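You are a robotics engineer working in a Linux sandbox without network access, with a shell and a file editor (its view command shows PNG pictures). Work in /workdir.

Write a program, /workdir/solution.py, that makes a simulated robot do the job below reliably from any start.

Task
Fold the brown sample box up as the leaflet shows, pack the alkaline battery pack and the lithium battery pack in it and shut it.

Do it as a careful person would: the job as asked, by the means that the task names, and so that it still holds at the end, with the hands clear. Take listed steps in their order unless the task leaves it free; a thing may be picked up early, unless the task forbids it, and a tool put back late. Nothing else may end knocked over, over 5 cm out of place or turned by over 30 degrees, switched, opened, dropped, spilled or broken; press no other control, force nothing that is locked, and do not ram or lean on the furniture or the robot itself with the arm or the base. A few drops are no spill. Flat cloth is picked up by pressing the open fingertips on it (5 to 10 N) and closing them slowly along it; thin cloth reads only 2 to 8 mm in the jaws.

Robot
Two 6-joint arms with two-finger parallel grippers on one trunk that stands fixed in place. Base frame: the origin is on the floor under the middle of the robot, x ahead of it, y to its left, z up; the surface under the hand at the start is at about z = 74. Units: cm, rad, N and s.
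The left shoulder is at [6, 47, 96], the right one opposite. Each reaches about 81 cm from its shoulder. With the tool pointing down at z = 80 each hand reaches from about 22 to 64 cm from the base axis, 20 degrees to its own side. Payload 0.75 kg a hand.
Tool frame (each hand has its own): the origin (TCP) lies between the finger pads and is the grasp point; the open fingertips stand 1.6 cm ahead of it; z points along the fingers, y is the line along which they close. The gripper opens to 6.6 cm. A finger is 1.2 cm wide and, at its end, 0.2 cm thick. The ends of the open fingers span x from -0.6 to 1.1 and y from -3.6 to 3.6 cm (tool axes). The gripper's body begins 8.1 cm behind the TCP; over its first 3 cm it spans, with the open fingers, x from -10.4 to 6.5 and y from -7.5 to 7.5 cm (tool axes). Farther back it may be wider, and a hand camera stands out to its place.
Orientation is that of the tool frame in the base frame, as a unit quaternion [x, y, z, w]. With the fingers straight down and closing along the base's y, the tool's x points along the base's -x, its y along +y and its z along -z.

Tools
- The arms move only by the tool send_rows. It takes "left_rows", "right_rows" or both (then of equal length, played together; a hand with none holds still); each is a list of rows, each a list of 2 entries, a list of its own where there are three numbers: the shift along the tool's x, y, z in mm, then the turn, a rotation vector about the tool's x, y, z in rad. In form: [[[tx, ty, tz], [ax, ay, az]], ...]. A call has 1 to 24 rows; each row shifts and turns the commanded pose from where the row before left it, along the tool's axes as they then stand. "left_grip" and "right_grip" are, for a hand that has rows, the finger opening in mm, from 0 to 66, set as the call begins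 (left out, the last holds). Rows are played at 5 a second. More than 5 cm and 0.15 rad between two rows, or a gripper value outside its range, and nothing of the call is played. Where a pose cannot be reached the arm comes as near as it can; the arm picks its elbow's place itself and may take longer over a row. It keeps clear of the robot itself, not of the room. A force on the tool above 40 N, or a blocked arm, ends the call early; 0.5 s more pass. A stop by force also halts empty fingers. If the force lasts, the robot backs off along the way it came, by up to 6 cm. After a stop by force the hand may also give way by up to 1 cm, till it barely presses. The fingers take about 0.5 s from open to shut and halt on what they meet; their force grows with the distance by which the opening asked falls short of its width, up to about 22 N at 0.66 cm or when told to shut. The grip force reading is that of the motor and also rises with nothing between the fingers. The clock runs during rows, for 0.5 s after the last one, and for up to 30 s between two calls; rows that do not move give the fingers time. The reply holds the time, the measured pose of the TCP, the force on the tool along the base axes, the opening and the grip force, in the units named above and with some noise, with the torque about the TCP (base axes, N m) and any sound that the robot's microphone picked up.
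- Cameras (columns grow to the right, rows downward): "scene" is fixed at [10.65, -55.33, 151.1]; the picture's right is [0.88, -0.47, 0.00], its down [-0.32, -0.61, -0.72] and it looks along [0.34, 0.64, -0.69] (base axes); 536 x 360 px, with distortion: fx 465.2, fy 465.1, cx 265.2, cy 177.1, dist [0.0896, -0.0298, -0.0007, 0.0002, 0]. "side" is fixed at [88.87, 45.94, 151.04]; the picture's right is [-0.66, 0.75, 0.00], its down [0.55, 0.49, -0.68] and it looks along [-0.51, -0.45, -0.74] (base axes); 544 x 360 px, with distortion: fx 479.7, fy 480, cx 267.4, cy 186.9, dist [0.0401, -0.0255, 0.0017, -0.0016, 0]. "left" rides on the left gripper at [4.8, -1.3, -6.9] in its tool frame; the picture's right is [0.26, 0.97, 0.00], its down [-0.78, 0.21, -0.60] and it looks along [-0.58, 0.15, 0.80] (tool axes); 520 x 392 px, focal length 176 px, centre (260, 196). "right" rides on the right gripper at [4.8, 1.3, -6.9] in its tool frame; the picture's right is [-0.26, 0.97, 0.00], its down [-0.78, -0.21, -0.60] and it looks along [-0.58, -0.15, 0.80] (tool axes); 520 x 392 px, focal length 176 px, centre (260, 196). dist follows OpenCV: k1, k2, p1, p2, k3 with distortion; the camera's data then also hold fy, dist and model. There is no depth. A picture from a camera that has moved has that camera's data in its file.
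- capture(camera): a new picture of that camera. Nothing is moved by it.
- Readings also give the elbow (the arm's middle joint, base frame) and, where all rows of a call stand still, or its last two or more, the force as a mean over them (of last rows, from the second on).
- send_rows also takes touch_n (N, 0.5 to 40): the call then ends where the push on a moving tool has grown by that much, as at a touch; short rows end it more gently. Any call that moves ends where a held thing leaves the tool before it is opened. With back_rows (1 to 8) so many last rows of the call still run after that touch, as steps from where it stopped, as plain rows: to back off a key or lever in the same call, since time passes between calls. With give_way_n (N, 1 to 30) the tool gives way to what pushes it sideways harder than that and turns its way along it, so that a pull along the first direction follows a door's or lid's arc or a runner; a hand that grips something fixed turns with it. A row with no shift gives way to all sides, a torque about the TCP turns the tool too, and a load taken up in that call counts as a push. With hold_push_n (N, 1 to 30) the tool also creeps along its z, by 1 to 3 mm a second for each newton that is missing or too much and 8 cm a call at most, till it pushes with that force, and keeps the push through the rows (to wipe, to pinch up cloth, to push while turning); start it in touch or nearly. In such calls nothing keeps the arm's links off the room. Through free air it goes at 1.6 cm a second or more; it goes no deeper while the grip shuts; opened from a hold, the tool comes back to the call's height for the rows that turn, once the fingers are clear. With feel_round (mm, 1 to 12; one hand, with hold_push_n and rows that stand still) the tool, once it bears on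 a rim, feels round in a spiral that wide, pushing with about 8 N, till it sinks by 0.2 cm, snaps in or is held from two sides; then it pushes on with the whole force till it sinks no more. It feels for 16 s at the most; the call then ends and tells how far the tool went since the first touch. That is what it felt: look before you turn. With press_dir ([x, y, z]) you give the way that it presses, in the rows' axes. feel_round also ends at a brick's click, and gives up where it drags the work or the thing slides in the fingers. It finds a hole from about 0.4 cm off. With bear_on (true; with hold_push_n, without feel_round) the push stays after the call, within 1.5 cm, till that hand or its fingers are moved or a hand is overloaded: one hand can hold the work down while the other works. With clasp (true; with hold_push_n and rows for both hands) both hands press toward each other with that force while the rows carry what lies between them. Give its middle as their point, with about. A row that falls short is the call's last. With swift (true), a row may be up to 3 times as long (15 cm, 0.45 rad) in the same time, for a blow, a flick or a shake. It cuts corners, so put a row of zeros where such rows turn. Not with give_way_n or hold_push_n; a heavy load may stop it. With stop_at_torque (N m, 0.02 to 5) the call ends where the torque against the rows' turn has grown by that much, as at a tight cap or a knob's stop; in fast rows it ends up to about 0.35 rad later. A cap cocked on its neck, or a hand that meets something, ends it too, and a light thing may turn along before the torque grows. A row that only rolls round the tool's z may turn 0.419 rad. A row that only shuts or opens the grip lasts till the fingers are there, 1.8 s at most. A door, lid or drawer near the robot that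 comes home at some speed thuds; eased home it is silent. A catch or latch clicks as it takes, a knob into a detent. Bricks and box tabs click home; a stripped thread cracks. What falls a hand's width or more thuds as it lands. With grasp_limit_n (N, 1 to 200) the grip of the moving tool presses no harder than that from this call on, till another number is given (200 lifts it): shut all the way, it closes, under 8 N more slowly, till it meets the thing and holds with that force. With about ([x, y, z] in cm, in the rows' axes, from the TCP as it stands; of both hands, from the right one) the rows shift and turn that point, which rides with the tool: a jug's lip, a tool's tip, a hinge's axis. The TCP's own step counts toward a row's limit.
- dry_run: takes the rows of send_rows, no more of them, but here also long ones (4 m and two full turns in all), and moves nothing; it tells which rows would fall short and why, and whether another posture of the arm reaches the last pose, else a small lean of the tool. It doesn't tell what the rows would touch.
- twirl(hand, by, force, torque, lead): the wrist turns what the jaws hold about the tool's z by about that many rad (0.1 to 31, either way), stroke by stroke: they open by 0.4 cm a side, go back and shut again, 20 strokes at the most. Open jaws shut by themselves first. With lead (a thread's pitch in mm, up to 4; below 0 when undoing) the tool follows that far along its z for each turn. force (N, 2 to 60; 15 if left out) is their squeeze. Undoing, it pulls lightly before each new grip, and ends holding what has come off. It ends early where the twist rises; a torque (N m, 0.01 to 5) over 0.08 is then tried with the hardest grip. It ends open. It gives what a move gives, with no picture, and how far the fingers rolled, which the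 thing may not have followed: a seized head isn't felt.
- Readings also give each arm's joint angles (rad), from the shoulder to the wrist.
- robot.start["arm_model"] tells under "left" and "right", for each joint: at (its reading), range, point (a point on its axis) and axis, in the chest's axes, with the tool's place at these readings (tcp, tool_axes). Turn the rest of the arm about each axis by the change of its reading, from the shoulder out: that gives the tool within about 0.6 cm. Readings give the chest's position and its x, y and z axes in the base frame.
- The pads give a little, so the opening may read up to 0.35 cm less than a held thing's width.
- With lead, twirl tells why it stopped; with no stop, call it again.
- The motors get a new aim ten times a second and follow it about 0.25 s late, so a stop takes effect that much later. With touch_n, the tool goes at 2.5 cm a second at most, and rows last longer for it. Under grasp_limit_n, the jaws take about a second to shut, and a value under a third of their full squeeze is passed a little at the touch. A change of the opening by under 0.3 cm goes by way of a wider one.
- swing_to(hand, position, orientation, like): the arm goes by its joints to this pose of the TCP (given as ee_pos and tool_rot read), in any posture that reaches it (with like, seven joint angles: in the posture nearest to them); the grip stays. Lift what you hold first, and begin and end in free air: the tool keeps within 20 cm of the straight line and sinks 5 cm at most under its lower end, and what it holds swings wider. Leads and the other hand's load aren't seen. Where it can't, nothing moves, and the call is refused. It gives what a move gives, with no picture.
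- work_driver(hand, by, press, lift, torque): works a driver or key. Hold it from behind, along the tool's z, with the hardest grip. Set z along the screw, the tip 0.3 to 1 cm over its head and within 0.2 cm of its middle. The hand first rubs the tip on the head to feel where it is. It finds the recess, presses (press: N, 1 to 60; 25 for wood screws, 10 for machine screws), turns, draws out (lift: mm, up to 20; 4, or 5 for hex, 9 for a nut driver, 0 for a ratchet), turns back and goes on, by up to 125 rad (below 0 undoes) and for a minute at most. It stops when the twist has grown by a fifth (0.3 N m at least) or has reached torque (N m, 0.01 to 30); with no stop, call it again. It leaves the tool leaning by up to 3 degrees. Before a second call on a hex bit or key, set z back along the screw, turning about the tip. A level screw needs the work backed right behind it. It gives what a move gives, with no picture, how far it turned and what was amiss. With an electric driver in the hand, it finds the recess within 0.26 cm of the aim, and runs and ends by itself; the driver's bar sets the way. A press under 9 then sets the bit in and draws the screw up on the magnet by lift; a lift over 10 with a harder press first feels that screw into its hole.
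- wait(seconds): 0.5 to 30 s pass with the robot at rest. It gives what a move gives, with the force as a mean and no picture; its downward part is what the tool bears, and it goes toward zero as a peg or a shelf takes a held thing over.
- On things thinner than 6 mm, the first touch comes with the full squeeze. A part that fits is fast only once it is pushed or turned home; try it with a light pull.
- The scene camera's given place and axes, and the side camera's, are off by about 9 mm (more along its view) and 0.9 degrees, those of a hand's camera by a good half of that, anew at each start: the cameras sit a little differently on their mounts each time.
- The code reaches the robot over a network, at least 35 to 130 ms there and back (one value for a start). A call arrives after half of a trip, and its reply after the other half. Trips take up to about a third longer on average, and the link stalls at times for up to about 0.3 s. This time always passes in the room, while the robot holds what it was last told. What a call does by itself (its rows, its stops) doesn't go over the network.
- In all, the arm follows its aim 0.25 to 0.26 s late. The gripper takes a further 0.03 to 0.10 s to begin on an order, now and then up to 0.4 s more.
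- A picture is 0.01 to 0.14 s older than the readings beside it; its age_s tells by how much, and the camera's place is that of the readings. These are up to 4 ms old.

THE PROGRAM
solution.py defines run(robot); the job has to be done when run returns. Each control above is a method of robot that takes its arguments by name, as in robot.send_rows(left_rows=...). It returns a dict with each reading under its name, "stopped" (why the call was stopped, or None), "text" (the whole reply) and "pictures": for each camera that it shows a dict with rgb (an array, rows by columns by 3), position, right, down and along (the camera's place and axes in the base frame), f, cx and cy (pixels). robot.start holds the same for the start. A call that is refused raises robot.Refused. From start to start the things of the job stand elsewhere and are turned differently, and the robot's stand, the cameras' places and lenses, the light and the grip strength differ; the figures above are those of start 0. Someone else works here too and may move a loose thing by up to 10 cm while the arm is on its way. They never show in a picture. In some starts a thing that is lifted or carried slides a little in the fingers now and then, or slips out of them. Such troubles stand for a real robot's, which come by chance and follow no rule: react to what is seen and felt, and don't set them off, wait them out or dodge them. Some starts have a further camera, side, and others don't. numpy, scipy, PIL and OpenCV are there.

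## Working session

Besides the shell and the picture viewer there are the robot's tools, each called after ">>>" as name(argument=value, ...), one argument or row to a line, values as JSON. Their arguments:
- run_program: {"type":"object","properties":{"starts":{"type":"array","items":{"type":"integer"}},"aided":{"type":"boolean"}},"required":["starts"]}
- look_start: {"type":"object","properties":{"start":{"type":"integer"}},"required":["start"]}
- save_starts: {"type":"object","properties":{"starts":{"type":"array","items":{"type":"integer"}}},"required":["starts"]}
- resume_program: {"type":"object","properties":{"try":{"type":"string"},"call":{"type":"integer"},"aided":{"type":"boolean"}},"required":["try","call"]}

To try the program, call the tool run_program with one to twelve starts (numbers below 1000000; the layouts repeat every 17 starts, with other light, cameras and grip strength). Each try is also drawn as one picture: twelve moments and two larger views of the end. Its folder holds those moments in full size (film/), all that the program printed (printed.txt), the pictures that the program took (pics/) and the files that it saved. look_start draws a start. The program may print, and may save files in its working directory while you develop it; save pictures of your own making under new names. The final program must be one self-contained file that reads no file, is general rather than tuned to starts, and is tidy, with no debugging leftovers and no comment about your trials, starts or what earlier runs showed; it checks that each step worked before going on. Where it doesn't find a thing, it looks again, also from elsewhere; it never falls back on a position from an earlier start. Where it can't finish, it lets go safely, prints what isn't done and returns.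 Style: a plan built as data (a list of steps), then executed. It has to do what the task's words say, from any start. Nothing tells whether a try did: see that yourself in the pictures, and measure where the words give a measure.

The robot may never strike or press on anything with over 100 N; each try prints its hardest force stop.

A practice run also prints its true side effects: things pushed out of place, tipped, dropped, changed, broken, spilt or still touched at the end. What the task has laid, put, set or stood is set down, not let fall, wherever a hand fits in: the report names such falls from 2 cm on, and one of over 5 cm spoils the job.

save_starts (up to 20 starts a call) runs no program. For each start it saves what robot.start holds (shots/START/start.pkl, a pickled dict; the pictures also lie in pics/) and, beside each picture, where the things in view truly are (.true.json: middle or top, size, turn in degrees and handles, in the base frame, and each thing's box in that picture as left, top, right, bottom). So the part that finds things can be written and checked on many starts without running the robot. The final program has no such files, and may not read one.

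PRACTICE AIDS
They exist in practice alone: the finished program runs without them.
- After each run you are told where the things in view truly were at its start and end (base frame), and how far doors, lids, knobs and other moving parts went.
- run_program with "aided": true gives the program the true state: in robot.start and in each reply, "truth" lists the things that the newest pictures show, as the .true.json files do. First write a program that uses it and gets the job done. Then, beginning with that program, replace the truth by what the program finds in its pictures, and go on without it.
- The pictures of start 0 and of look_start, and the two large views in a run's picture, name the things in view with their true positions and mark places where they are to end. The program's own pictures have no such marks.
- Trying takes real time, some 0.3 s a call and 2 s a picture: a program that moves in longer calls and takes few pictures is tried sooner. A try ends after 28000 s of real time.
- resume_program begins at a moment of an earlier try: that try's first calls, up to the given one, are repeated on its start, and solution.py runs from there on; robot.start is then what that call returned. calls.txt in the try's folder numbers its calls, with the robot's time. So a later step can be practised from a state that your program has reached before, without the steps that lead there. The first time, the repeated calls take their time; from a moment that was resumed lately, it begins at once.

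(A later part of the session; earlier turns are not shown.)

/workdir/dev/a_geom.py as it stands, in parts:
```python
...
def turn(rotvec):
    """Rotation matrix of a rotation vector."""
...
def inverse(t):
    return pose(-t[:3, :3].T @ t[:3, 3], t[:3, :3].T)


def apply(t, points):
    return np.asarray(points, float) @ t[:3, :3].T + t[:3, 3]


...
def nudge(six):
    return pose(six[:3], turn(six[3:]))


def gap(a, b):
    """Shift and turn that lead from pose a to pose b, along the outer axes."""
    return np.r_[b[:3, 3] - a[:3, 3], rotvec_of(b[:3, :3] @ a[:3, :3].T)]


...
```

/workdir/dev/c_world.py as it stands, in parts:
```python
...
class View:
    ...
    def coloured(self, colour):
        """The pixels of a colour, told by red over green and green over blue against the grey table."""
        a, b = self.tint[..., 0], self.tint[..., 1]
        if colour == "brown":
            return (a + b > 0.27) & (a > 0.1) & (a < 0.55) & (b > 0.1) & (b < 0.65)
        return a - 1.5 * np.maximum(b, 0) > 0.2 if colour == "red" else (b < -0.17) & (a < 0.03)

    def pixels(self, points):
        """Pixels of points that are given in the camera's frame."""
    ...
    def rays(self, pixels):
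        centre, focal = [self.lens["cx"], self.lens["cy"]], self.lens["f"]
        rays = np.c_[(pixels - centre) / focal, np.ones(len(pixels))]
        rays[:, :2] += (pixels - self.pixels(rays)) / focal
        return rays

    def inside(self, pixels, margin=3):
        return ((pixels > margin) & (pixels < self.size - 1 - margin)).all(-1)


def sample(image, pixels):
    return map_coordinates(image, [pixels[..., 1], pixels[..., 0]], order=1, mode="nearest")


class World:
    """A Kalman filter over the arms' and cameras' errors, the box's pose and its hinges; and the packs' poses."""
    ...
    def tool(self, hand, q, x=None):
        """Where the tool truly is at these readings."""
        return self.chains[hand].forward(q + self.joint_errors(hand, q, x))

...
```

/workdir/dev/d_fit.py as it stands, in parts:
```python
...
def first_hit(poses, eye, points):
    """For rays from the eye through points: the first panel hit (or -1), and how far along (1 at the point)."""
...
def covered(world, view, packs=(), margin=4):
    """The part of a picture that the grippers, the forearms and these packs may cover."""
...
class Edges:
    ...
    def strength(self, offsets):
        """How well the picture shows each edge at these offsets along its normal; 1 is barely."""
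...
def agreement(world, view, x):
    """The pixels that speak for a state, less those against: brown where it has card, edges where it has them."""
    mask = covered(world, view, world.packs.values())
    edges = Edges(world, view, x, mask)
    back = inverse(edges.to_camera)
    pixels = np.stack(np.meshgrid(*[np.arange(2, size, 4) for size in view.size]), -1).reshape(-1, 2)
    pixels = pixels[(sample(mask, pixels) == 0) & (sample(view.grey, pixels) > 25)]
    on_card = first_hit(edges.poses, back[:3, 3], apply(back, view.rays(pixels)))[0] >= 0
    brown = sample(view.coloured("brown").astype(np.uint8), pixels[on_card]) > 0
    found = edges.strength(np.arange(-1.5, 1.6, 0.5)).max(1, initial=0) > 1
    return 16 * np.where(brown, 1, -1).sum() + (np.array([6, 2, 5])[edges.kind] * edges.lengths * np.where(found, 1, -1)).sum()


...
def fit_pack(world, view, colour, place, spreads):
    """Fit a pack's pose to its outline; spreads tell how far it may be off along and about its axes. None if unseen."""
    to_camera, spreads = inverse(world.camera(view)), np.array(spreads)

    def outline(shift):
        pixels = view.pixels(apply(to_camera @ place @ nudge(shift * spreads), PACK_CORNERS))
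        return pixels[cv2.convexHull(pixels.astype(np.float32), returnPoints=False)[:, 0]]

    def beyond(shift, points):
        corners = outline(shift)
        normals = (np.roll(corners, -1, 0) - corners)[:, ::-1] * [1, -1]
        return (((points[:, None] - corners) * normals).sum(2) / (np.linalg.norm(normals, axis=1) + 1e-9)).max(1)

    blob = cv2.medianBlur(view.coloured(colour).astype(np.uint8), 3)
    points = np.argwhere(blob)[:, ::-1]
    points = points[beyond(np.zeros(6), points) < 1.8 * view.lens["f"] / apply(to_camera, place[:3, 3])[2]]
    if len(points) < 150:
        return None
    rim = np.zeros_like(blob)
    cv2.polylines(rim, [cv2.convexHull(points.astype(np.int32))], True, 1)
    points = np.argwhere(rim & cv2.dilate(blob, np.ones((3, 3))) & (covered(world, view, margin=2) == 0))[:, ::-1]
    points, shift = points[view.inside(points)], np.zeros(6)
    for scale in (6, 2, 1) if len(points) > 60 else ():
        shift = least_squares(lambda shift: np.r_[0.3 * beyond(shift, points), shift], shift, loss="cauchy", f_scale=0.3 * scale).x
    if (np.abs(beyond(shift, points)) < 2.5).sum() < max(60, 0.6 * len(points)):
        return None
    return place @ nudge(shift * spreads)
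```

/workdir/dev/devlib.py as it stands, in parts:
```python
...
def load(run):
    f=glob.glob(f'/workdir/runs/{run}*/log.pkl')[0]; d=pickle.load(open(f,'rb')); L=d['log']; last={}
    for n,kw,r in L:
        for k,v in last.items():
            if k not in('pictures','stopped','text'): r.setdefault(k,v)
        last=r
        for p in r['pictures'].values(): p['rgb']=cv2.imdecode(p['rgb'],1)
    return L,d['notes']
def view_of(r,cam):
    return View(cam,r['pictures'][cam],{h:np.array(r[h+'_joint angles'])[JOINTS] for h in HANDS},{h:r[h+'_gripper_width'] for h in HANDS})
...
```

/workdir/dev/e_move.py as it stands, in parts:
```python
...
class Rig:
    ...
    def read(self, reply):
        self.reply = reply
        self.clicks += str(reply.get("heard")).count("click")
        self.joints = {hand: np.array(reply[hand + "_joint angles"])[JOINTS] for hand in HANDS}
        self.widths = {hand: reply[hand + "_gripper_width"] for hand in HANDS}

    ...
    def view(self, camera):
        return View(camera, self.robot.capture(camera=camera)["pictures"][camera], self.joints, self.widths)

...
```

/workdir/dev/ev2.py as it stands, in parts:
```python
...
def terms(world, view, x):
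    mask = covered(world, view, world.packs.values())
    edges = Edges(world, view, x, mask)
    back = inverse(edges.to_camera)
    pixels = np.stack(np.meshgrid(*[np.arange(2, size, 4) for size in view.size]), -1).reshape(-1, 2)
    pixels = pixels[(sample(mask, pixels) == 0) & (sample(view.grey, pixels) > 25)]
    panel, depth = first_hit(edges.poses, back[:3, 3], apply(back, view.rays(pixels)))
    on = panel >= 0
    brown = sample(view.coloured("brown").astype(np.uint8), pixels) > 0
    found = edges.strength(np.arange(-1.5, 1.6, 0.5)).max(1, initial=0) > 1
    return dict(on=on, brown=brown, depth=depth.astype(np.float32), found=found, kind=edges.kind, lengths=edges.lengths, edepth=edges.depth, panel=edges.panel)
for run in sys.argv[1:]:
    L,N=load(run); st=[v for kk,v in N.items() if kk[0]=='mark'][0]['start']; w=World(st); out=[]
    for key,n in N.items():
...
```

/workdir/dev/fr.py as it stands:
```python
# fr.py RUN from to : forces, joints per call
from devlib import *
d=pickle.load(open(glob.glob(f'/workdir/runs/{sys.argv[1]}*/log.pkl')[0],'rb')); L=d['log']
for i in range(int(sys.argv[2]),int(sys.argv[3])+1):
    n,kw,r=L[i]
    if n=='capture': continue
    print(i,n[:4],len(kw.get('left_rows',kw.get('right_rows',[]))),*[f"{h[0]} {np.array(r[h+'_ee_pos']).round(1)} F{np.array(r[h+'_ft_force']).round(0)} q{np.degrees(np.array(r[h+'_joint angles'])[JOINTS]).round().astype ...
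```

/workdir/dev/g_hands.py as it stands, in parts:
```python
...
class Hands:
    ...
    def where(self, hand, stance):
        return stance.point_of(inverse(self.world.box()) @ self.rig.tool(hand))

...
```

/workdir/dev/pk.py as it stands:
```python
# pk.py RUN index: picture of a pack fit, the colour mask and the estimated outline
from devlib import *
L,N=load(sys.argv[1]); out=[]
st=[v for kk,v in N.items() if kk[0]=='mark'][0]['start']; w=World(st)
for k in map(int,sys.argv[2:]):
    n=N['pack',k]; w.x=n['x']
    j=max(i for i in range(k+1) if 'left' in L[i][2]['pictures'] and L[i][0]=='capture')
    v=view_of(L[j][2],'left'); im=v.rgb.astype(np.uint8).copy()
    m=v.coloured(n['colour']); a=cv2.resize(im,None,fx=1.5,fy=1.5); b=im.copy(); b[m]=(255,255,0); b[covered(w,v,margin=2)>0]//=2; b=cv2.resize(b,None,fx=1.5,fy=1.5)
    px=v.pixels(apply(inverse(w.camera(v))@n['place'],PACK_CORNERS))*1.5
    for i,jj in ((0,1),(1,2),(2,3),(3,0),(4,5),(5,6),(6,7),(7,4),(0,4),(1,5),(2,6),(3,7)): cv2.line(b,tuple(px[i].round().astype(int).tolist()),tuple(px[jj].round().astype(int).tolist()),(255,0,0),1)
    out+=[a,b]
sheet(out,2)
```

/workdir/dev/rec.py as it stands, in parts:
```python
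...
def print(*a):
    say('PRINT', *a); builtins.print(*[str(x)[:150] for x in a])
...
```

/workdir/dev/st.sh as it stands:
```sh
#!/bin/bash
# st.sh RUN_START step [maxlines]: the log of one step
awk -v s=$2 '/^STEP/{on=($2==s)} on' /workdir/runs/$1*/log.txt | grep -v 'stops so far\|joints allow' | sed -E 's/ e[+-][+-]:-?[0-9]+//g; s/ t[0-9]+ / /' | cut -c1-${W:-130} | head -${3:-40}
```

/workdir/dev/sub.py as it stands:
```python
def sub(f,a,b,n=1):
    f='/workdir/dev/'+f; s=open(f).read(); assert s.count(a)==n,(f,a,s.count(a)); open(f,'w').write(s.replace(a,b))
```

```bash
cd /workdir/dev; W=150 ./st.sh 053_start50 21; python3 fr.py 053_start50 424 446; python3 - <<'EOF'
from devlib import *
d=pickle.load(open('/workdir/runs/053_start50/log.pkl','rb')); L=d['log']
print([t for t in L[0][2]['truth'] if 'box leaf' in t['name']])
EOF
cat m2.py clear.py; ls ../runs/053_start50 ../runs/053_start50/film
```

```text
STEP 21 fold the far wing in attempt 0 #430 39.6 1.0 179 | F:89 T:93 I:86 B:36 s+:90 w+:89 s-:89
  l 2.5 2.1 0.6 e 0.2 -0.3 -0.0 F -9 10 9 #431 37.2 1.1 180 | F:89 T:93 I:86 B:37 s+:90 w+:89 s-:89
   look 0.0 -1.0 -1.4 err[T:-15 I:11] #434 37.1 1.1 180 | F:89 T:93 I:86 B:37 s+:90 w+:89 s-:89
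  r -6.5 13.7 13.8 e 0.2 -0.2 0.1 F -6 -9 0 #438 37.1 1.0 180 | F:89 T:93 I:86 B:56 L:8 P:-6 s+:90 w+:89 s-:89 w-:138
  r -6.3 13.9 13.7 e -0.0 0.3 -0.2 F -5 -8 1 #439 37.2 1.0 -180 | F:89 T:93 I:86 B:58 L:3 P:-30 s+:90 w+:89 s-:89 w-:145
  r -6.2 14.2 13.5 e -0.1 0.6 -0.4 F -7 -7 -1 #440 37.2 1.0 -179 | F:89 T:93 I:86 B:60 P:-43 s+:90 w+:89 s-:89 w-:151
  r -7.8 18.8 10.0 e -0.1 0.1 0.1 F 0 4 7 #442 37.5 1.0 179 | F:89 T:93 I:86 B:37 L:-4 s+:90 w+:89 s-:89 w-:90
   check -0.1 -0.9 -0.5 err[T:-14 I:10] #449 37.5 1.0 179 | F:89 T:93 I:86 B:37 s+:90 w+:89 s-:89 w-:89
424 send 15 l [39.3 -0.1 75.2] F[-3.  6. 24.] q[ 50  51  73  22  42 117] r [ 32.7 -18.8  86.2] F[ 9. -1. -0.] q[ 34   8 129  56  30  91]
425 send 8 r [ 32.2 -24.3  90.4] F[ 8.  5. -3.] q[ 25  -3 133  48  41  92]
427 send 8 r [ 39.3 -29.5  96.8] F[-9. -1. -2.] q[ 12  -1 115  35  60  97]
428 send 1 r [ 39.5 -29.5  96.9] F[ 1. -0. -4.] q[ 12  -1 114  35  60  97]
431 send 8 l [36.6  0.2 75.3] F[  9. -10.   9.] q[ 52  48  79  23  39 117]
432 send 18 r [ 48.3 -29.6  90. ] F[-11.   1.   2.] q[  0  32  97  64  78 -28]
433 send 1 r [ 48.4 -27.4  88.6] F[-10.  -2.   3.] q[  3  34  96  66  76 -28]
435 send 6 r [ 49.5 -21.   85. ] F[-13.  -4.   6.] q[ 11  41  91  70  69 -27]
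436 send 4 r [ 49.5 -21.   85. ] F[-7. -1.  5.] q[ 11  41  91  69  69 -27]
437 send 24 l [36.6  0.1 75.3] F[-5.  6. 23.] q[ 52  48  79  21  39 119] r [ 43.4 -12.1  89.7] F[11. 11.  0.] q[ 43  29  80  -1  62 -54]
438 send 6 l [36.6  0.  75.3] F[-4.  5. 23.] q[ 52  48  79  21  39 119] r [ 41.9 -12.9  88.7] F[6. 9. 0.] q[ 51  23  96 -28  47 -54]
439 send 2 l [36.7  0.  75.3] F[-1. -0. 21.] q[ 52  48  79  22  39 119] r [ 42.  -14.   88.4] F[6. 8. 1.] q[ 51  20 104 -36  38 -52]
440 send 3 l [36.8  0.  75.3] F[-5.  6. 22.] q[ 52  48  79  22  38 119] r [ 42. -15.  88.] F[ 7.  7. -1.] q[ 50  18 111 -48  30 -47]
441 wait 0
442 send 20 l [36.9 -0.  75.3] F[-0.  2. 22.] q[ 52  48  79  22  38 119] r [ 46.2 -19.1  86.8] F[-0. -4.  7.] q[ 23  25 102  47  45 -88]
443 send 7 r [ 45.9 -24.6  90.6] F[11.  3. -3.] q[ 15  18 105  44  52 -91]
445 send 24 r [ 39.9 -29.   96.9] F[11.  0. -1.] q[ 12   1 113  36  61  46]
446 send 7 r [ 37.7 -29.6  96.7] F[12.  2. -0.] q[ 13  -3 118  34  59  96]
[{'name': 'box leaflet', 'centre': [59.5, -20.6, 87.3], 'size': [42.0, 19.3, 26.5], 'yaw': -91.0, 'tilt': 0, 'foot_top_z': [74.0, 100.5]}]
from mock import *
import devlib
class MJ(Job):
    def look(s,hand): s.rig.robot.t+=.3
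    def check(s,hand,y,height=10.,spread=0):
        s.stand_aside(hand,y,height)
        for h,a in s.hoped.items(): s.world.expect(h,a,1)
    def see_pack(s,c): return True
    def has_pack(s): return True
    def search_pack(s,c): s.lookout('left',40,22)
    def draw_nearer(s,c):
        Job.draw_nearer(s,c); p=s.world.packs[c]; s.world.packs[c]=pose(8*unit((np.array([30,17,0])-p[:3,3])*[1,1,0]))@p
    def choose_grip(s,p,g):
        r=Job.choose_grip(s,p,g); print('   grip',r and r[:2],end=''); return r
    def lower(s,level):
        st=s.rig.tool('left'); h=(st@s.held)[2,3]-74.95-level; s.follow('left',Aim(pose(-h*EZ)@st)); return True
    def recover(s): raise Failed('recover')
devlib.fit_pack=lambda *a: None
Rig.view=lambda s,c: None
for n in map(int,sys.argv[1].split(',')):
    m=Mock(n); rig=Rig(m); T=truth(n); t=T['brown sample box']; rig.world.place_box(*t['centre'][:2],np.radians(t['yaw'])); j=MJ(rig); j.share_out()
    for c,k in (('red','alkaline'),('blue','lithium')): t=T[k+' battery pack']; rig.world.packs[c]=pose(t['centre'],turn(np.radians(t['yaw'])*EZ))
    m.job=j; j.measure_room(); j.make_way(); plan=make_plan()[:int(sys.argv[2]) if len(sys.argv)>2 else 99]
    for st in plan:
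        def action(job,f=st.action): getattr(job,f[0].__name__)(*f[1:]); report(m,f'{n} '+f[0].__name__+str(f[1:]))
        st.action=(action,)
    try: execute(j,plan,[])
    except Failed as e: print('FAILED',e)
from devlib import *
def spheres(hand, T, w, joints=None):
    s = 1 if hand == 'right' else -1
    S = []
    for k in (1, -1):
        S += [(0.25, k*(w/2+.1), 1.2, .5), (0.2, k*(w/2+.55), -.3, 1.0), (0, k*(w/2+1), -2.5, 1.6), (0, k*(w/2+1.4), -5, 2.2)]
    S += [(0, y, -10, 2.6) for y in (-5.2, -2.6, 0, 2.6, 5.2)] + [(-5, 0, -11, 2.6), (-8.1, 0, -10, 2.6), (4.6, 1.3*s, -8.7, 2.5), (0, 0, -13.5, 3.5), (0, 0, -17, 3.3), (0,0,-20.5,3.2)]
    S = np.array(S); P = apply(T, S[:, :3]); r = S[:, 3]
    if joints is not None:
        f = np.linspace(joints[4], joints[2], 7)[1:]; P = np.vstack([P, f]); r = np.r_[r, [3.2]*6]
    return P, r
LAB = ['tip','f1','f2','f3']*2 + ['rail']*5 + ['br1','br2','cam','body','body','wrist'] + ['arm']*6
def between(a, b):
    d = np.linalg.norm(a[0][:, None] - b[0], axis=2) - a[1][:, None] - b[1]
    i, j = np.unravel_index(d.argmin(), d.shape); return d.min(), LAB[i] + '-' + LAB[j]
gy, gx = np.nonzero(LABELS[::10, ::10] >= 0); FLAT = np.c_[gx/2-14, gy/2-18, gx*0+.125]; FLATL = LABELS[::10, ::10][gy, gx]
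def cloud(angles, root='floor'):
    P = panel_poses(angles); back = inverse(P[root]); out = FLAT.copy()
    for i, n in enumerate(NAMES): out[FLATL == i] = apply(back @ P[n], FLAT[FLATL == i])
    return out
def to_box(a, C, skip=('tip', 'f1')):
    keep = np.array([l not in skip for l in LAB[:len(a[1])]]); P, r = a[0][keep], a[1][keep]
    d = np.linalg.norm(P[:, None] - C, axis=2) - r[:, None] - .125; i, j = np.unravel_index(d.argmin(), d.shape)
    t = P[:, 2] - r; L = np.array(LAB[:len(a[1])])[keep]
    return (d.min(), L[i] + '-' + str(NAMES[FLATL[j]])) if d.min() < t.min() else (t.min(), L[t.argmin()] + '-table')
../runs/053_start50:
calls.txt
film
film.png
log.pkl
log.txt
pics
printed.txt
solution.py

../runs/053_start50/film:
00_0s.png
01_41s.png
02_80s.png
03_142s.png
04_194s.png
05_285s.png
06_410s.png
07_564s.png
08_738s.png
09_894s.png
10_1047s.png
11_1112s.png
```

```bash
cd /workdir/dev; grep -h 'PRINT' ../runs/0[45]*/log.txt | grep -i 'slip\|missed' | sort | uniq -c; grep -h '!!' ../runs/05*/log.txt | sed -E 's/^ *!! [0-9]+ //' | cut -c1-70 | sed -E 's/[0-9]+/N/g' | sort | uniq -c | sort -rn | head; grep -H ' carry ' ../runs/053_*/log.txt | python3 -c "
import sys,re,numpy as np
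for l in sys.stdin:
    m=re.search(r'start(\d+).*carry (\w+) (\S+) (\S+) (\S+) (\S+) tilt (\S+) w (\S+) \(\[(.*?)\], (\S+), (\S+)\) (#\d+)',l)
    t=np.array(eval(m[9])); print(m[1],m[2][0],'%.1f'%(t[2]-74.95),m[11],end=' | ')
"
```

```text
    716 stops so far: N, the hardest at N N
     17 heard: click, click
      4 stopped in row N (left hand): the force on the tool passed its limit a
      4 left hand out of reach, approached as far as the arm can: row N (row 
      2 stopped in row N (right hand): the force on the tool passed its limit 
      2 stopped in row N (left hand): the held thing left the tool; the comman
      1 stopped in row N (right hand): the force on the tool passed its limit
      1 stopped in row N (left hand): the force on the tool passed its limit 
      1 heard: thud
34 r 2.5 0 | 34 r 2.2 0 | 34 b 2.2 0 | 34 b 1.8 0 | 34 r 2.8 0 | 34 r 4.5 1 | 34 r 4.3 1 | 34 r 4.5 1 | 34 b 2.8 1 | 34 b 4.5 1 | 34 b 3.0 21 | 35 r 2.3 1 | 35 r 2.5 1 | 35 b 2.2 0 | 35 b 2.5 2 | 35 r 2.6 0 | 35 r 4.8 1 | 35 r 5.0 1 | 35 r 4.6 0 | 35 b 2.6 1 | 35 b 4.8 1 | 35 b 5.0 0 | 35 b 4.5 0 | 36 r 2.2 1 | 36 r 2.5 0 | 36 b 2.3 0 | 36 b 2.5 0 | 36 r 2.8 1 | 36 r 4.8 3 | 36 r 4.8 0 | 36 r 4.6 0 | 36 b 2.8 1 | 36 b 4.8 1 | 36 b 4.6 1 | 36 b 4.5 1 | 37 r 2.2 1 | 37 r 1.8 2 | 37 b 2.5 0 | 37 b 2.5 0 | 37 r 2.8 0 | 37 r 4.0 2 | 37 r 4.2 1 | 37 r 4.3 6 | 37 b 2.8 0 | 37 b 4.5 2 | 37 b 4.5 1 | 37 b 4.6 1 | 38 b 2.6 0 | 38 b 2.8 1 | 38 r 2.8 0 | 38 r 2.8 1 | 38 r 3.2 1 | 38 r 4.8 1 | 38 r 4.6 0 | 38 r 5.5 1 | 38 b 3.3 2 | 38 b 5.0 0 | 38 b 4.8 0 | 38 b 4.8 1 | 39 r 2.5 0 | 39 r 2.5 1 | 39 b 2.5 0 | 39 b 2.5 1 | 40 r 2.5 0 | 40 r 2.3 0 | 40 b 2.5 0 | 40 b 2.2 1 | 40 r 2.2 0 | 40 r 5.1 1 | 40 r 5.0 0 | 40 r 4.8 0 | 40 b 2.5 0 | 40 b 5.0 1 | 40 b 4.8 0 | 40 b 4.8 1 | 43 r 2.1 1 | 43 r 2.5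 1 | 43 b 2.5 1 | 43 b 2.5 0 | 43 r 3.0 2 | 43 r 5.3 1 | 43 r 5.5 1 | 43 r 4.8 0 | 43 b 3.1 1 | 43 b 5.1 1 | 43 b 5.2 1 | 43 b 5.2 1 | 46 r 2.5 0 | 46 r 2.8 1 | 46 b 2.8 1 | 46 b 3.2 0 | 46 r 2.5 0 | 46 r 4.8 1 | 46 r 4.5 0 | 46 r 4.8 1 | 46 b 2.6 0 | 46 b 5.0 0 | 46 b 5.0 1 | 46 b 4.8 0 | 47 r 2.5 0 | 47 r 2.6 1 | 47 b 2.2 0 | 47 b 2.6 0 | 47 r 2.6 0 | 47 r 4.8 1 | 47 r 4.8 1 | 47 r 4.8 1 | 47 b 2.6 1 | 47 b 5.0 1 | 47 b 4.8 1 | 47 b 4.5 0 | 48 b 2.3 1 | 48 b 2.5 1 | 48 r 2.5 0 | 48 r 2.5 1 | 48 r 2.8 2 | 48 r 4.8 1 | 48 r 4.6 1 | 48 r 4.8 1 | 48 b 2.8 0 | 48 b 4.5 1 | 48 b 4.5 1 | 48 b 5.1 1 | 50 r 2.3 1 | 50 r 2.5 1 | 50 b 2.8 0 | 50 b 2.5 1 | 50 r 2.5 0 | 50 r 4.6 2 | 50 r 4.5 0 | 50 r 4.5 1 | 50 b 2.5 1 | 50 b 4.6 1 | 50 b 4.6 2 | 50 b 4.6 1 | 
```

```bash
cd /workdir/dev; mkdir -p old/v4; cp [a-z]_*.py rec.py old/v4/; python3 - <<'EOF'
from sub import *
s=open('d_fit.py').read()
i=s.index('    blob = cv2.medianBlur(view.coloured(colour)')
s=s[:i]+'''    def fit(spots):
        hull = cv2.polylines(np.zeros_like(blob), [cv2.convexHull(spots.astype(np.int32))], True, 1)
        points, shift = np.argwhere(hull & cv2.dilate(border, square))[:, ::-1], np.zeros(6)
        points = points[view.inside(points)]
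        for scale in (6, 2, 1) if len(points) > 60 else ():
            shift = least_squares(lambda shift: np.r_[0.3 * beyond(shift, points), shift], shift, loss="cauchy", f_scale=0.3 * scale).x
        return [shift] if (np.abs(beyond(shift, points)) < 2.5).sum() >= max(60, 0.6 * len(points)) else []

    blob, square = cv2.medianBlur(view.coloured(colour).astype(np.uint8), 3), np.ones((3, 3))
    border = (blob - cv2.erode(blob, square)) * (covered(world, view, margin=2) == 0)
    spots, rim = (np.argwhere(image)[:, ::-1] for image in (blob, border))
    outside = beyond(np.zeros(6), spots) * apply(to_camera, place[:3, 3])[2] / view.lens["f"]
    shifts = [shift for gate in (0.3, 0.9, 1.8) if (outside < gate).sum() > 150 for shift in fit(spots[outside < gate])]
    if not shifts:
        return None
    return place @ nudge(spreads * max(shifts, key=lambda shift: (np.abs(beyond(shift, rim)) < 2).sum() - 3 * shift @ shift))

'''
s=s.replace('''    """Fit a pack's pose to its outline; spreads tell how far it may be off along and about its axes. None if unseen."""''','''    """Fit a pack's pose to its outline; spreads tell how far it may be off along and about its axes. None if unseen.

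    Things of its colour may show behind it, so the pixels are taken from a narrow, a middling and a wide gate in turn."""''')
open('d_fit.py','w').write(s)
sub('d_fit.py','''    on_card = first_hit(edges.poses, back[:3, 3], apply(back, view.rays(pixels)))[0] >= 0
    brown = sample(view.coloured("brown").astype(np.uint8), pixels[on_card]) > 0
    found = edges.strength(np.arange(-1.5, 1.6, 0.5)).max(1, initial=0) > 1
    return 16 * np.where(brown, 1, -1).sum() + (np.array([6, 2, 5])[edges.kind] * edges.lengths * np.where(found, 1, -1)).sum()
''','''    panel, depth = first_hit(edges.poses, back[:3, 3], apply(back, view.rays(pixels)))
    brown = sample(view.coloured("brown").astype(np.uint8), pixels) > 0
    found = edges.strength(np.arange(-1.5, 1.6, 0.5)).max(1, initial=0) > 1
    areas = 16 * (panel >= 0) * np.minimum(depth / 15, 1) ** 2
    lengths = np.array([6, 2, 3])[edges.kind] * edges.lengths * np.minimum(edges.depth / 15, 1)
    return areas @ np.where(brown, 1, -1) + lengths @ np.where(found, 1, -1)
''',1)
sub('d_fit.py','''brown where it has card, edges where it has them."""''','''brown where it has card, edges where it has them.

    What is close to the camera counts for no more than it would at 15 cm."""''',1)
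EOF
cat sub.py; cat > pk2.py <<'EOF'
# pk2.py RUN...: refit all pack looks from disturbed priors; compare with the logged fit
from devlib import *
import time
rng=np.random.default_rng(0)
for run in sys.argv[1:]:
    L,N=load(run); st=[v for kk,v in N.items() if kk[0]=='mark'][0]['start']; w=World(st); E={'see':[],'carry':[]}; prev=None; t0=time.time(); cnt=0
    for key,n in N.items():
        if key[0]!='pack' or n['what']=='UNSEEN' or (run.endswith('34') and key[1]>545): continue
        k=key[1]; w.x=n['x']; j=max(i for i in range(k+1) if 'left' in L[i][2]['pictures'] and L[i][0]=='capture'); v=view_of(L[j][2],'left'); tool=w.tool('left',v.joints['left'])
        ref=n['place']
        if n['what']=='carry':
            if prev is not None: ref=tool@prev
            prev=inverse(tool)@n['place']
            tests=[np.zeros(6),np.array([1.0*rng.choice([-1,1]),0,0,0,.1*rng.normal(),0])]
        else: prev=None; tests=[np.array([*rng.normal(size=2)*.9,0,0,0,.12*rng.normal()])]
        for d in tests:
            p=ref@nudge(d); cnt+=1
            for sp in ([[0.8, 0.1, 0.3, 0.02, 0.1, 0.02]] if n['what']=='carry' else ([1.5, 1.5, 0.5, 0.04, 0.1, 0.25], [0.4, 0.4, 0.3, 0.04, 0.1, 0.08])): p=None if p is None else fit_pack(w,v,n['colour'],p,sp)
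            e=np.full(6,9.) if p is None else gap(ref,p); e[3:]=np.degrees(e[3:]); E[n['what']].append(np.abs(e))
            if np.abs(e[:3]).max()>.4 or np.abs(e[3:]).max()>4: print('  ',run,k,n['what'],n['colour'],d,e)
    print(run,{k:np.median(v,0) for k,v in E.items()},'%.2f s'%((time.time()-t0)/cnt))
EOF
export OMP_NUM_THREADS=1 OPENBLAS_NUM_THREADS=1; time (python3 pk2.py 053_start34 053_start35 053_start36 053_start37 053_start38 053_start39 > /tmp/p1 & python3 pk2.py 053_start40 053_start43 053_start46 053_start47 053_start48 053_start50 >/tmp/p2; wait); cat /tmp/p1 /tmp/p2
```

```text
def sub(f,a,b,n=1):
    f='/workdir/dev/'+f; s=open(f).read(); assert s.count(a)==n,(f,a,s.count(a)); open(f,'w').write(s.replace(a,b))
   053_start34 543 carry blue [1.  0.  0.  0.  0.2 0. ] [-0.14  0.45 -0.19 -1.37  1.26  0.87]
053_start34 {'see': array([0.  , 0.  , 0.  , 0.06, 0.03, 0.  ]), 'carry': array([0.01, 0.01, 0.03, 0.12, 0.09, 0.05])} 0.12 s
053_start35 {'see': array([0.  , 0.  , 0.  , 0.13, 0.08, 0.  ]), 'carry': array([0.  , 0.01, 0.02, 0.14, 0.11, 0.05])} 0.13 s
   053_start36 478 carry red [1.   0.   0.   0.   0.12 0.  ] [-0.03 -0.46 -0.18  2.38  3.08  0.02]
053_start36 {'see': array([0.  , 0.  , 0.  , 0.12, 0.02, 0.  ]), 'carry': array([0.  , 0.  , 0.02, 0.19, 0.08, 0.02])} 0.14 s
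   053_start37 14 carry red [0. 0. 0. 0. 0. 0.] [-0.01 -0.02 -0.59  0.03  1.12  0.09]
   053_start37 14 carry red [ 1.    0.    0.    0.   -0.15  0.  ] [ 0.02  0.05 -0.62  0.05  1.19  0.88]
   053_start37 34 carry blue [ 1.    0.    0.    0.   -0.02  0.  ] [ 0.53  0.1  -0.14  1.13  1.79  0.83]
   053_start37 470 carry red [0. 0. 0. 0. 0. 0.] [-0.02  0.01 -0.42  1.38  0.05 -0.02]
   053_start37 470 carry red [ 1.    0.    0.    0.   -0.13  0.  ] [ 0.05 -0.02 -0.44  1.51 -0.18  0.72]
   053_start37 476 carry red [0. 0. 0. 0. 0. 0.] [ 0.42 -0.05 -0.44 -4.79  0.02 -0.03]
   053_start37 476 carry red [ 1.    0.    0.    0.   -0.03  0.  ] [ 0.47 -0.08 -0.46 -4.77 -0.16  0.66]
   053_start37 501 carry blue [ 1.    0.    0.    0.   -0.05  0.  ] [ 0.1  -0.47 -0.2   2.52  0.02  0.72]
053_start37 {'see': array([0.  , 0.  , 0.  , 0.13, 0.06, 0.  ]), 'carry': array([0.02, 0.01, 0.05, 0.27, 0.14, 0.09])} 0.14 s
   053_start38 8 see blue [-0.01 -0.51  0.    0.    0.   -0.1 ] [-0.75  0.17 -0.   -0.07 -0.35  0.  ]
   053_start38 10 see blue [ 2.76 -0.07  0.    0.    0.   -0.24] [ -2.96   0.62   0.06 -10.6    2.04  -0.16]
   053_start38 12 see blue [-0.58  0.61  0.    0.    0.   -0.06] [-1.14  0.33  0.7  -5.36 -9.18  1.46]
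   053_start38 36 see red [-0.87 -2.8   0.    0.    0.   -0.14] [ 0.04 -0.01  0.03 -0.95 -5.1   0.22]
   053_start38 42 carry red [1.   0.   0.   0.   0.18 0.  ] [ 0.08  0.43 -0.16 -1.75  0.55  0.4 ]
   053_start38 464 carry red [1.   0.   0.   0.   0.23 0.  ] [ 0.02 -0.45 -0.13  2.01 -0.03  0.07]
053_start38 {'see': array([0.  , 0.  , 0.  , 0.14, 0.07, 0.01]), 'carry': array([0.01, 0.01, 0.01, 0.12, 0.14, 0.09])} 0.12 s
   053_start39 12 carry red [-1.    0.    0.    0.   -0.11  0.  ] [-0.03 -0.57 -0.21  2.1  -0.41  0.43]
   053_start39 14 carry red [-1.   0.   0.   0.  -0.1  0. ] [ 0.58  0.06 -0.19  0.39  2.14  0.53]
   053_start39 34 carry blue [-1.    0.    0.    0.    0.08  0.  ] [ 0.56  0.1  -0.19  0.04  2.14  0.99]
053_start39 {'see': array([0.  , 0.  , 0.  , 0.03, 0.1 , 0.  ]), 'carry': array([0.01, 0.04, 0.02, 0.16, 0.08, 0.07])} 0.14 s
   053_start40 474 see red [-0.28  1.31  0.    0.    0.    0.24] [-0.08 -0.02 -0.08 -1.68  5.48  0.26]
053_start40 {'see': array([0.  , 0.  , 0.  , 0.12, 0.04, 0.01]), 'carry': array([0.01, 0.01, 0.01, 0.2 , 0.09, 0.07])} 0.13 s
   053_start43 471 carry red [-1.    0.    0.    0.   -0.06  0.  ] [ 0.55  0.02 -0.18  0.05  2.31  0.09]
053_start43 {'see': array([0.  , 0.  , 0.  , 0.09, 0.04, 0.  ]), 'carry': array([0.  , 0.01, 0.02, 0.09, 0.1 , 0.03])} 0.12 s
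   053_start46 29 see blue [-0.01  0.94  0.    0.    0.    0.17] [-3.33  0.73 -0.09  2.44 -0.83  0.04]
   053_start46 31 see blue [ 1.04 -2.13  0.    0.    0.    0.15] [-3.36  0.68 -0.12  1.25 -1.73 -0.36]
   053_start46 33 see blue [0.31 0.38 0.   0.   0.   0.04] [ -1.44   0.36   0.94  -3.29 -14.28   1.38]
053_start46 {'see': array([0.  , 0.  , 0.  , 0.27, 0.1 , 0.01]), 'carry': array([0.  , 0.  , 0.01, 0.07, 0.03, 0.03])} 0.13 s
053_start47 {'see': array([0.  , 0.  , 0.  , 0.07, 0.03, 0.  ]), 'carry': array([0.  , 0.01, 0.01, 0.08, 0.07, 0.09])} 0.13 s
   053_start48 531 carry blue [-1.    0.    0.    0.    0.07  0.  ] [-0.08  0.44 -0.16 -1.83  0.97  0.78]
053_start48 {'see': array([0.  , 0.  , 0.  , 0.09, 0.08, 0.  ]), 'carry': array([0.01, 0.01, 0.03, 0.16, 0.13, 0.04])} 0.10 s
053_start50 {'see': array([0.  , 0.  , 0.  , 0.17, 0.04, 0.01]), 'carry': array([0.01, 0.01, 0.03, 0.27, 0.07, 0.03])} 0.12 s
real	0m33.395s
user	1m3.138s
sys	0m0.838s
```

```bash
cd /workdir/dev; W=120 ./st.sh 053_start38 0 12 | grep -v '^  l'; W=120 ./st.sh 053_start46 0 34 | tail -20| grep -v '^  l'; python3 pk.py 053_start38 10 12; cp ../v/a.png ../v/b.png;  python3 pk.py 053_start46 31 33
```

```text
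STEP 0 move the packs out of the way attempt 0 #3 44.8 -20.5 179 | 
   see blue 35.3 10.9 74.6 167 tilt 1 w 6.60 ([35.2, 10.5, 74.9], 166.0, 0) #6
  JUMP lithium  [35.2, 10.5, 74.9] [29.7, 12.9, 74.9] #7
   see blue 33.9 12.5 74.4 167 tilt 6 w 6.60 ([29.6, 13.0, 74.9], 166.0, 0) #8
   see blue 32.3 12.9 74.5 167 tilt 10 w 6.60 ([29.3, 13.1, 74.9], 166.0, 0) #10
   see blue 30.4 13.2 74.0 166 tilt 9 w 6.60 ([29.3, 13.1, 74.9], 166.0, 0) #12
   see blue 29.4 13.5 74.6 167 tilt 1 w 6.60 ([29.3, 13.1, 74.9], 166.0, 0) #14
   see blue 29.4 13.5 74.6 167 tilt 0 w 6.60 ([29.3, 13.1, 74.9], 166.0, 0) #16
   carry blue 29.7 13.4 77.3 167 tilt 1 w 4.94 ([29.7, 13.0, 77.6], 166.0, 0) #20
   carry blue 33.5 37.6 77.5 180 tilt 0 w 4.94 ([33.9, 37.0, 77.8], 179.0, 1) #22
   see red 33.6 37.8 74.7 0 tilt 2 w 6.55 ([34.0, 38.3, 74.9], 1.0, 0) #24
STEP 0 move the packs out of the way attempt 1 #24 42.1 -7.4 150 | 
   see blue 48.4 20.3 74.6 166 tilt 1 w 6.55 ([49.0, 21.0, 74.9], 166.0, 0) #27
  JUMP lithium  [49.0, 21.0, 74.9] [43.9, 21.0, 74.9] #28
   see blue 46.4 19.7 74.5 168 tilt 4 w 6.55 ([43.2, 21.0, 74.9], 169.0, 0) #29
   see blue 44.5 19.7 74.5 169 tilt 4 w 6.55 ([41.9, 21.0, 74.9], 170.0, 0) #31
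   see blue 42.6 20.0 73.5 168 tilt 14 w 6.55 ([41.9, 21.0, 74.9], 170.0, 0) #33
   see blue 41.3 20.3 74.4 169 tilt 1 w 6.55 ([41.9, 21.0, 74.9], 170.0, 0) #35
   see blue 41.3 20.2 74.5 169 tilt 1 w 6.55 ([41.9, 21.0, 74.9], 170.0, 0) #37
   carry blue 41.6 20.2 77.4 169 tilt 1 w 4.96 ([42.2, 20.9, 77.8], 170.0, 1) #41
   carry blue 33.4 29.8 77.8 -180 tilt 0 w 4.96 ([33.8, 30.4, 78.2], -179.0, 0) #43
```

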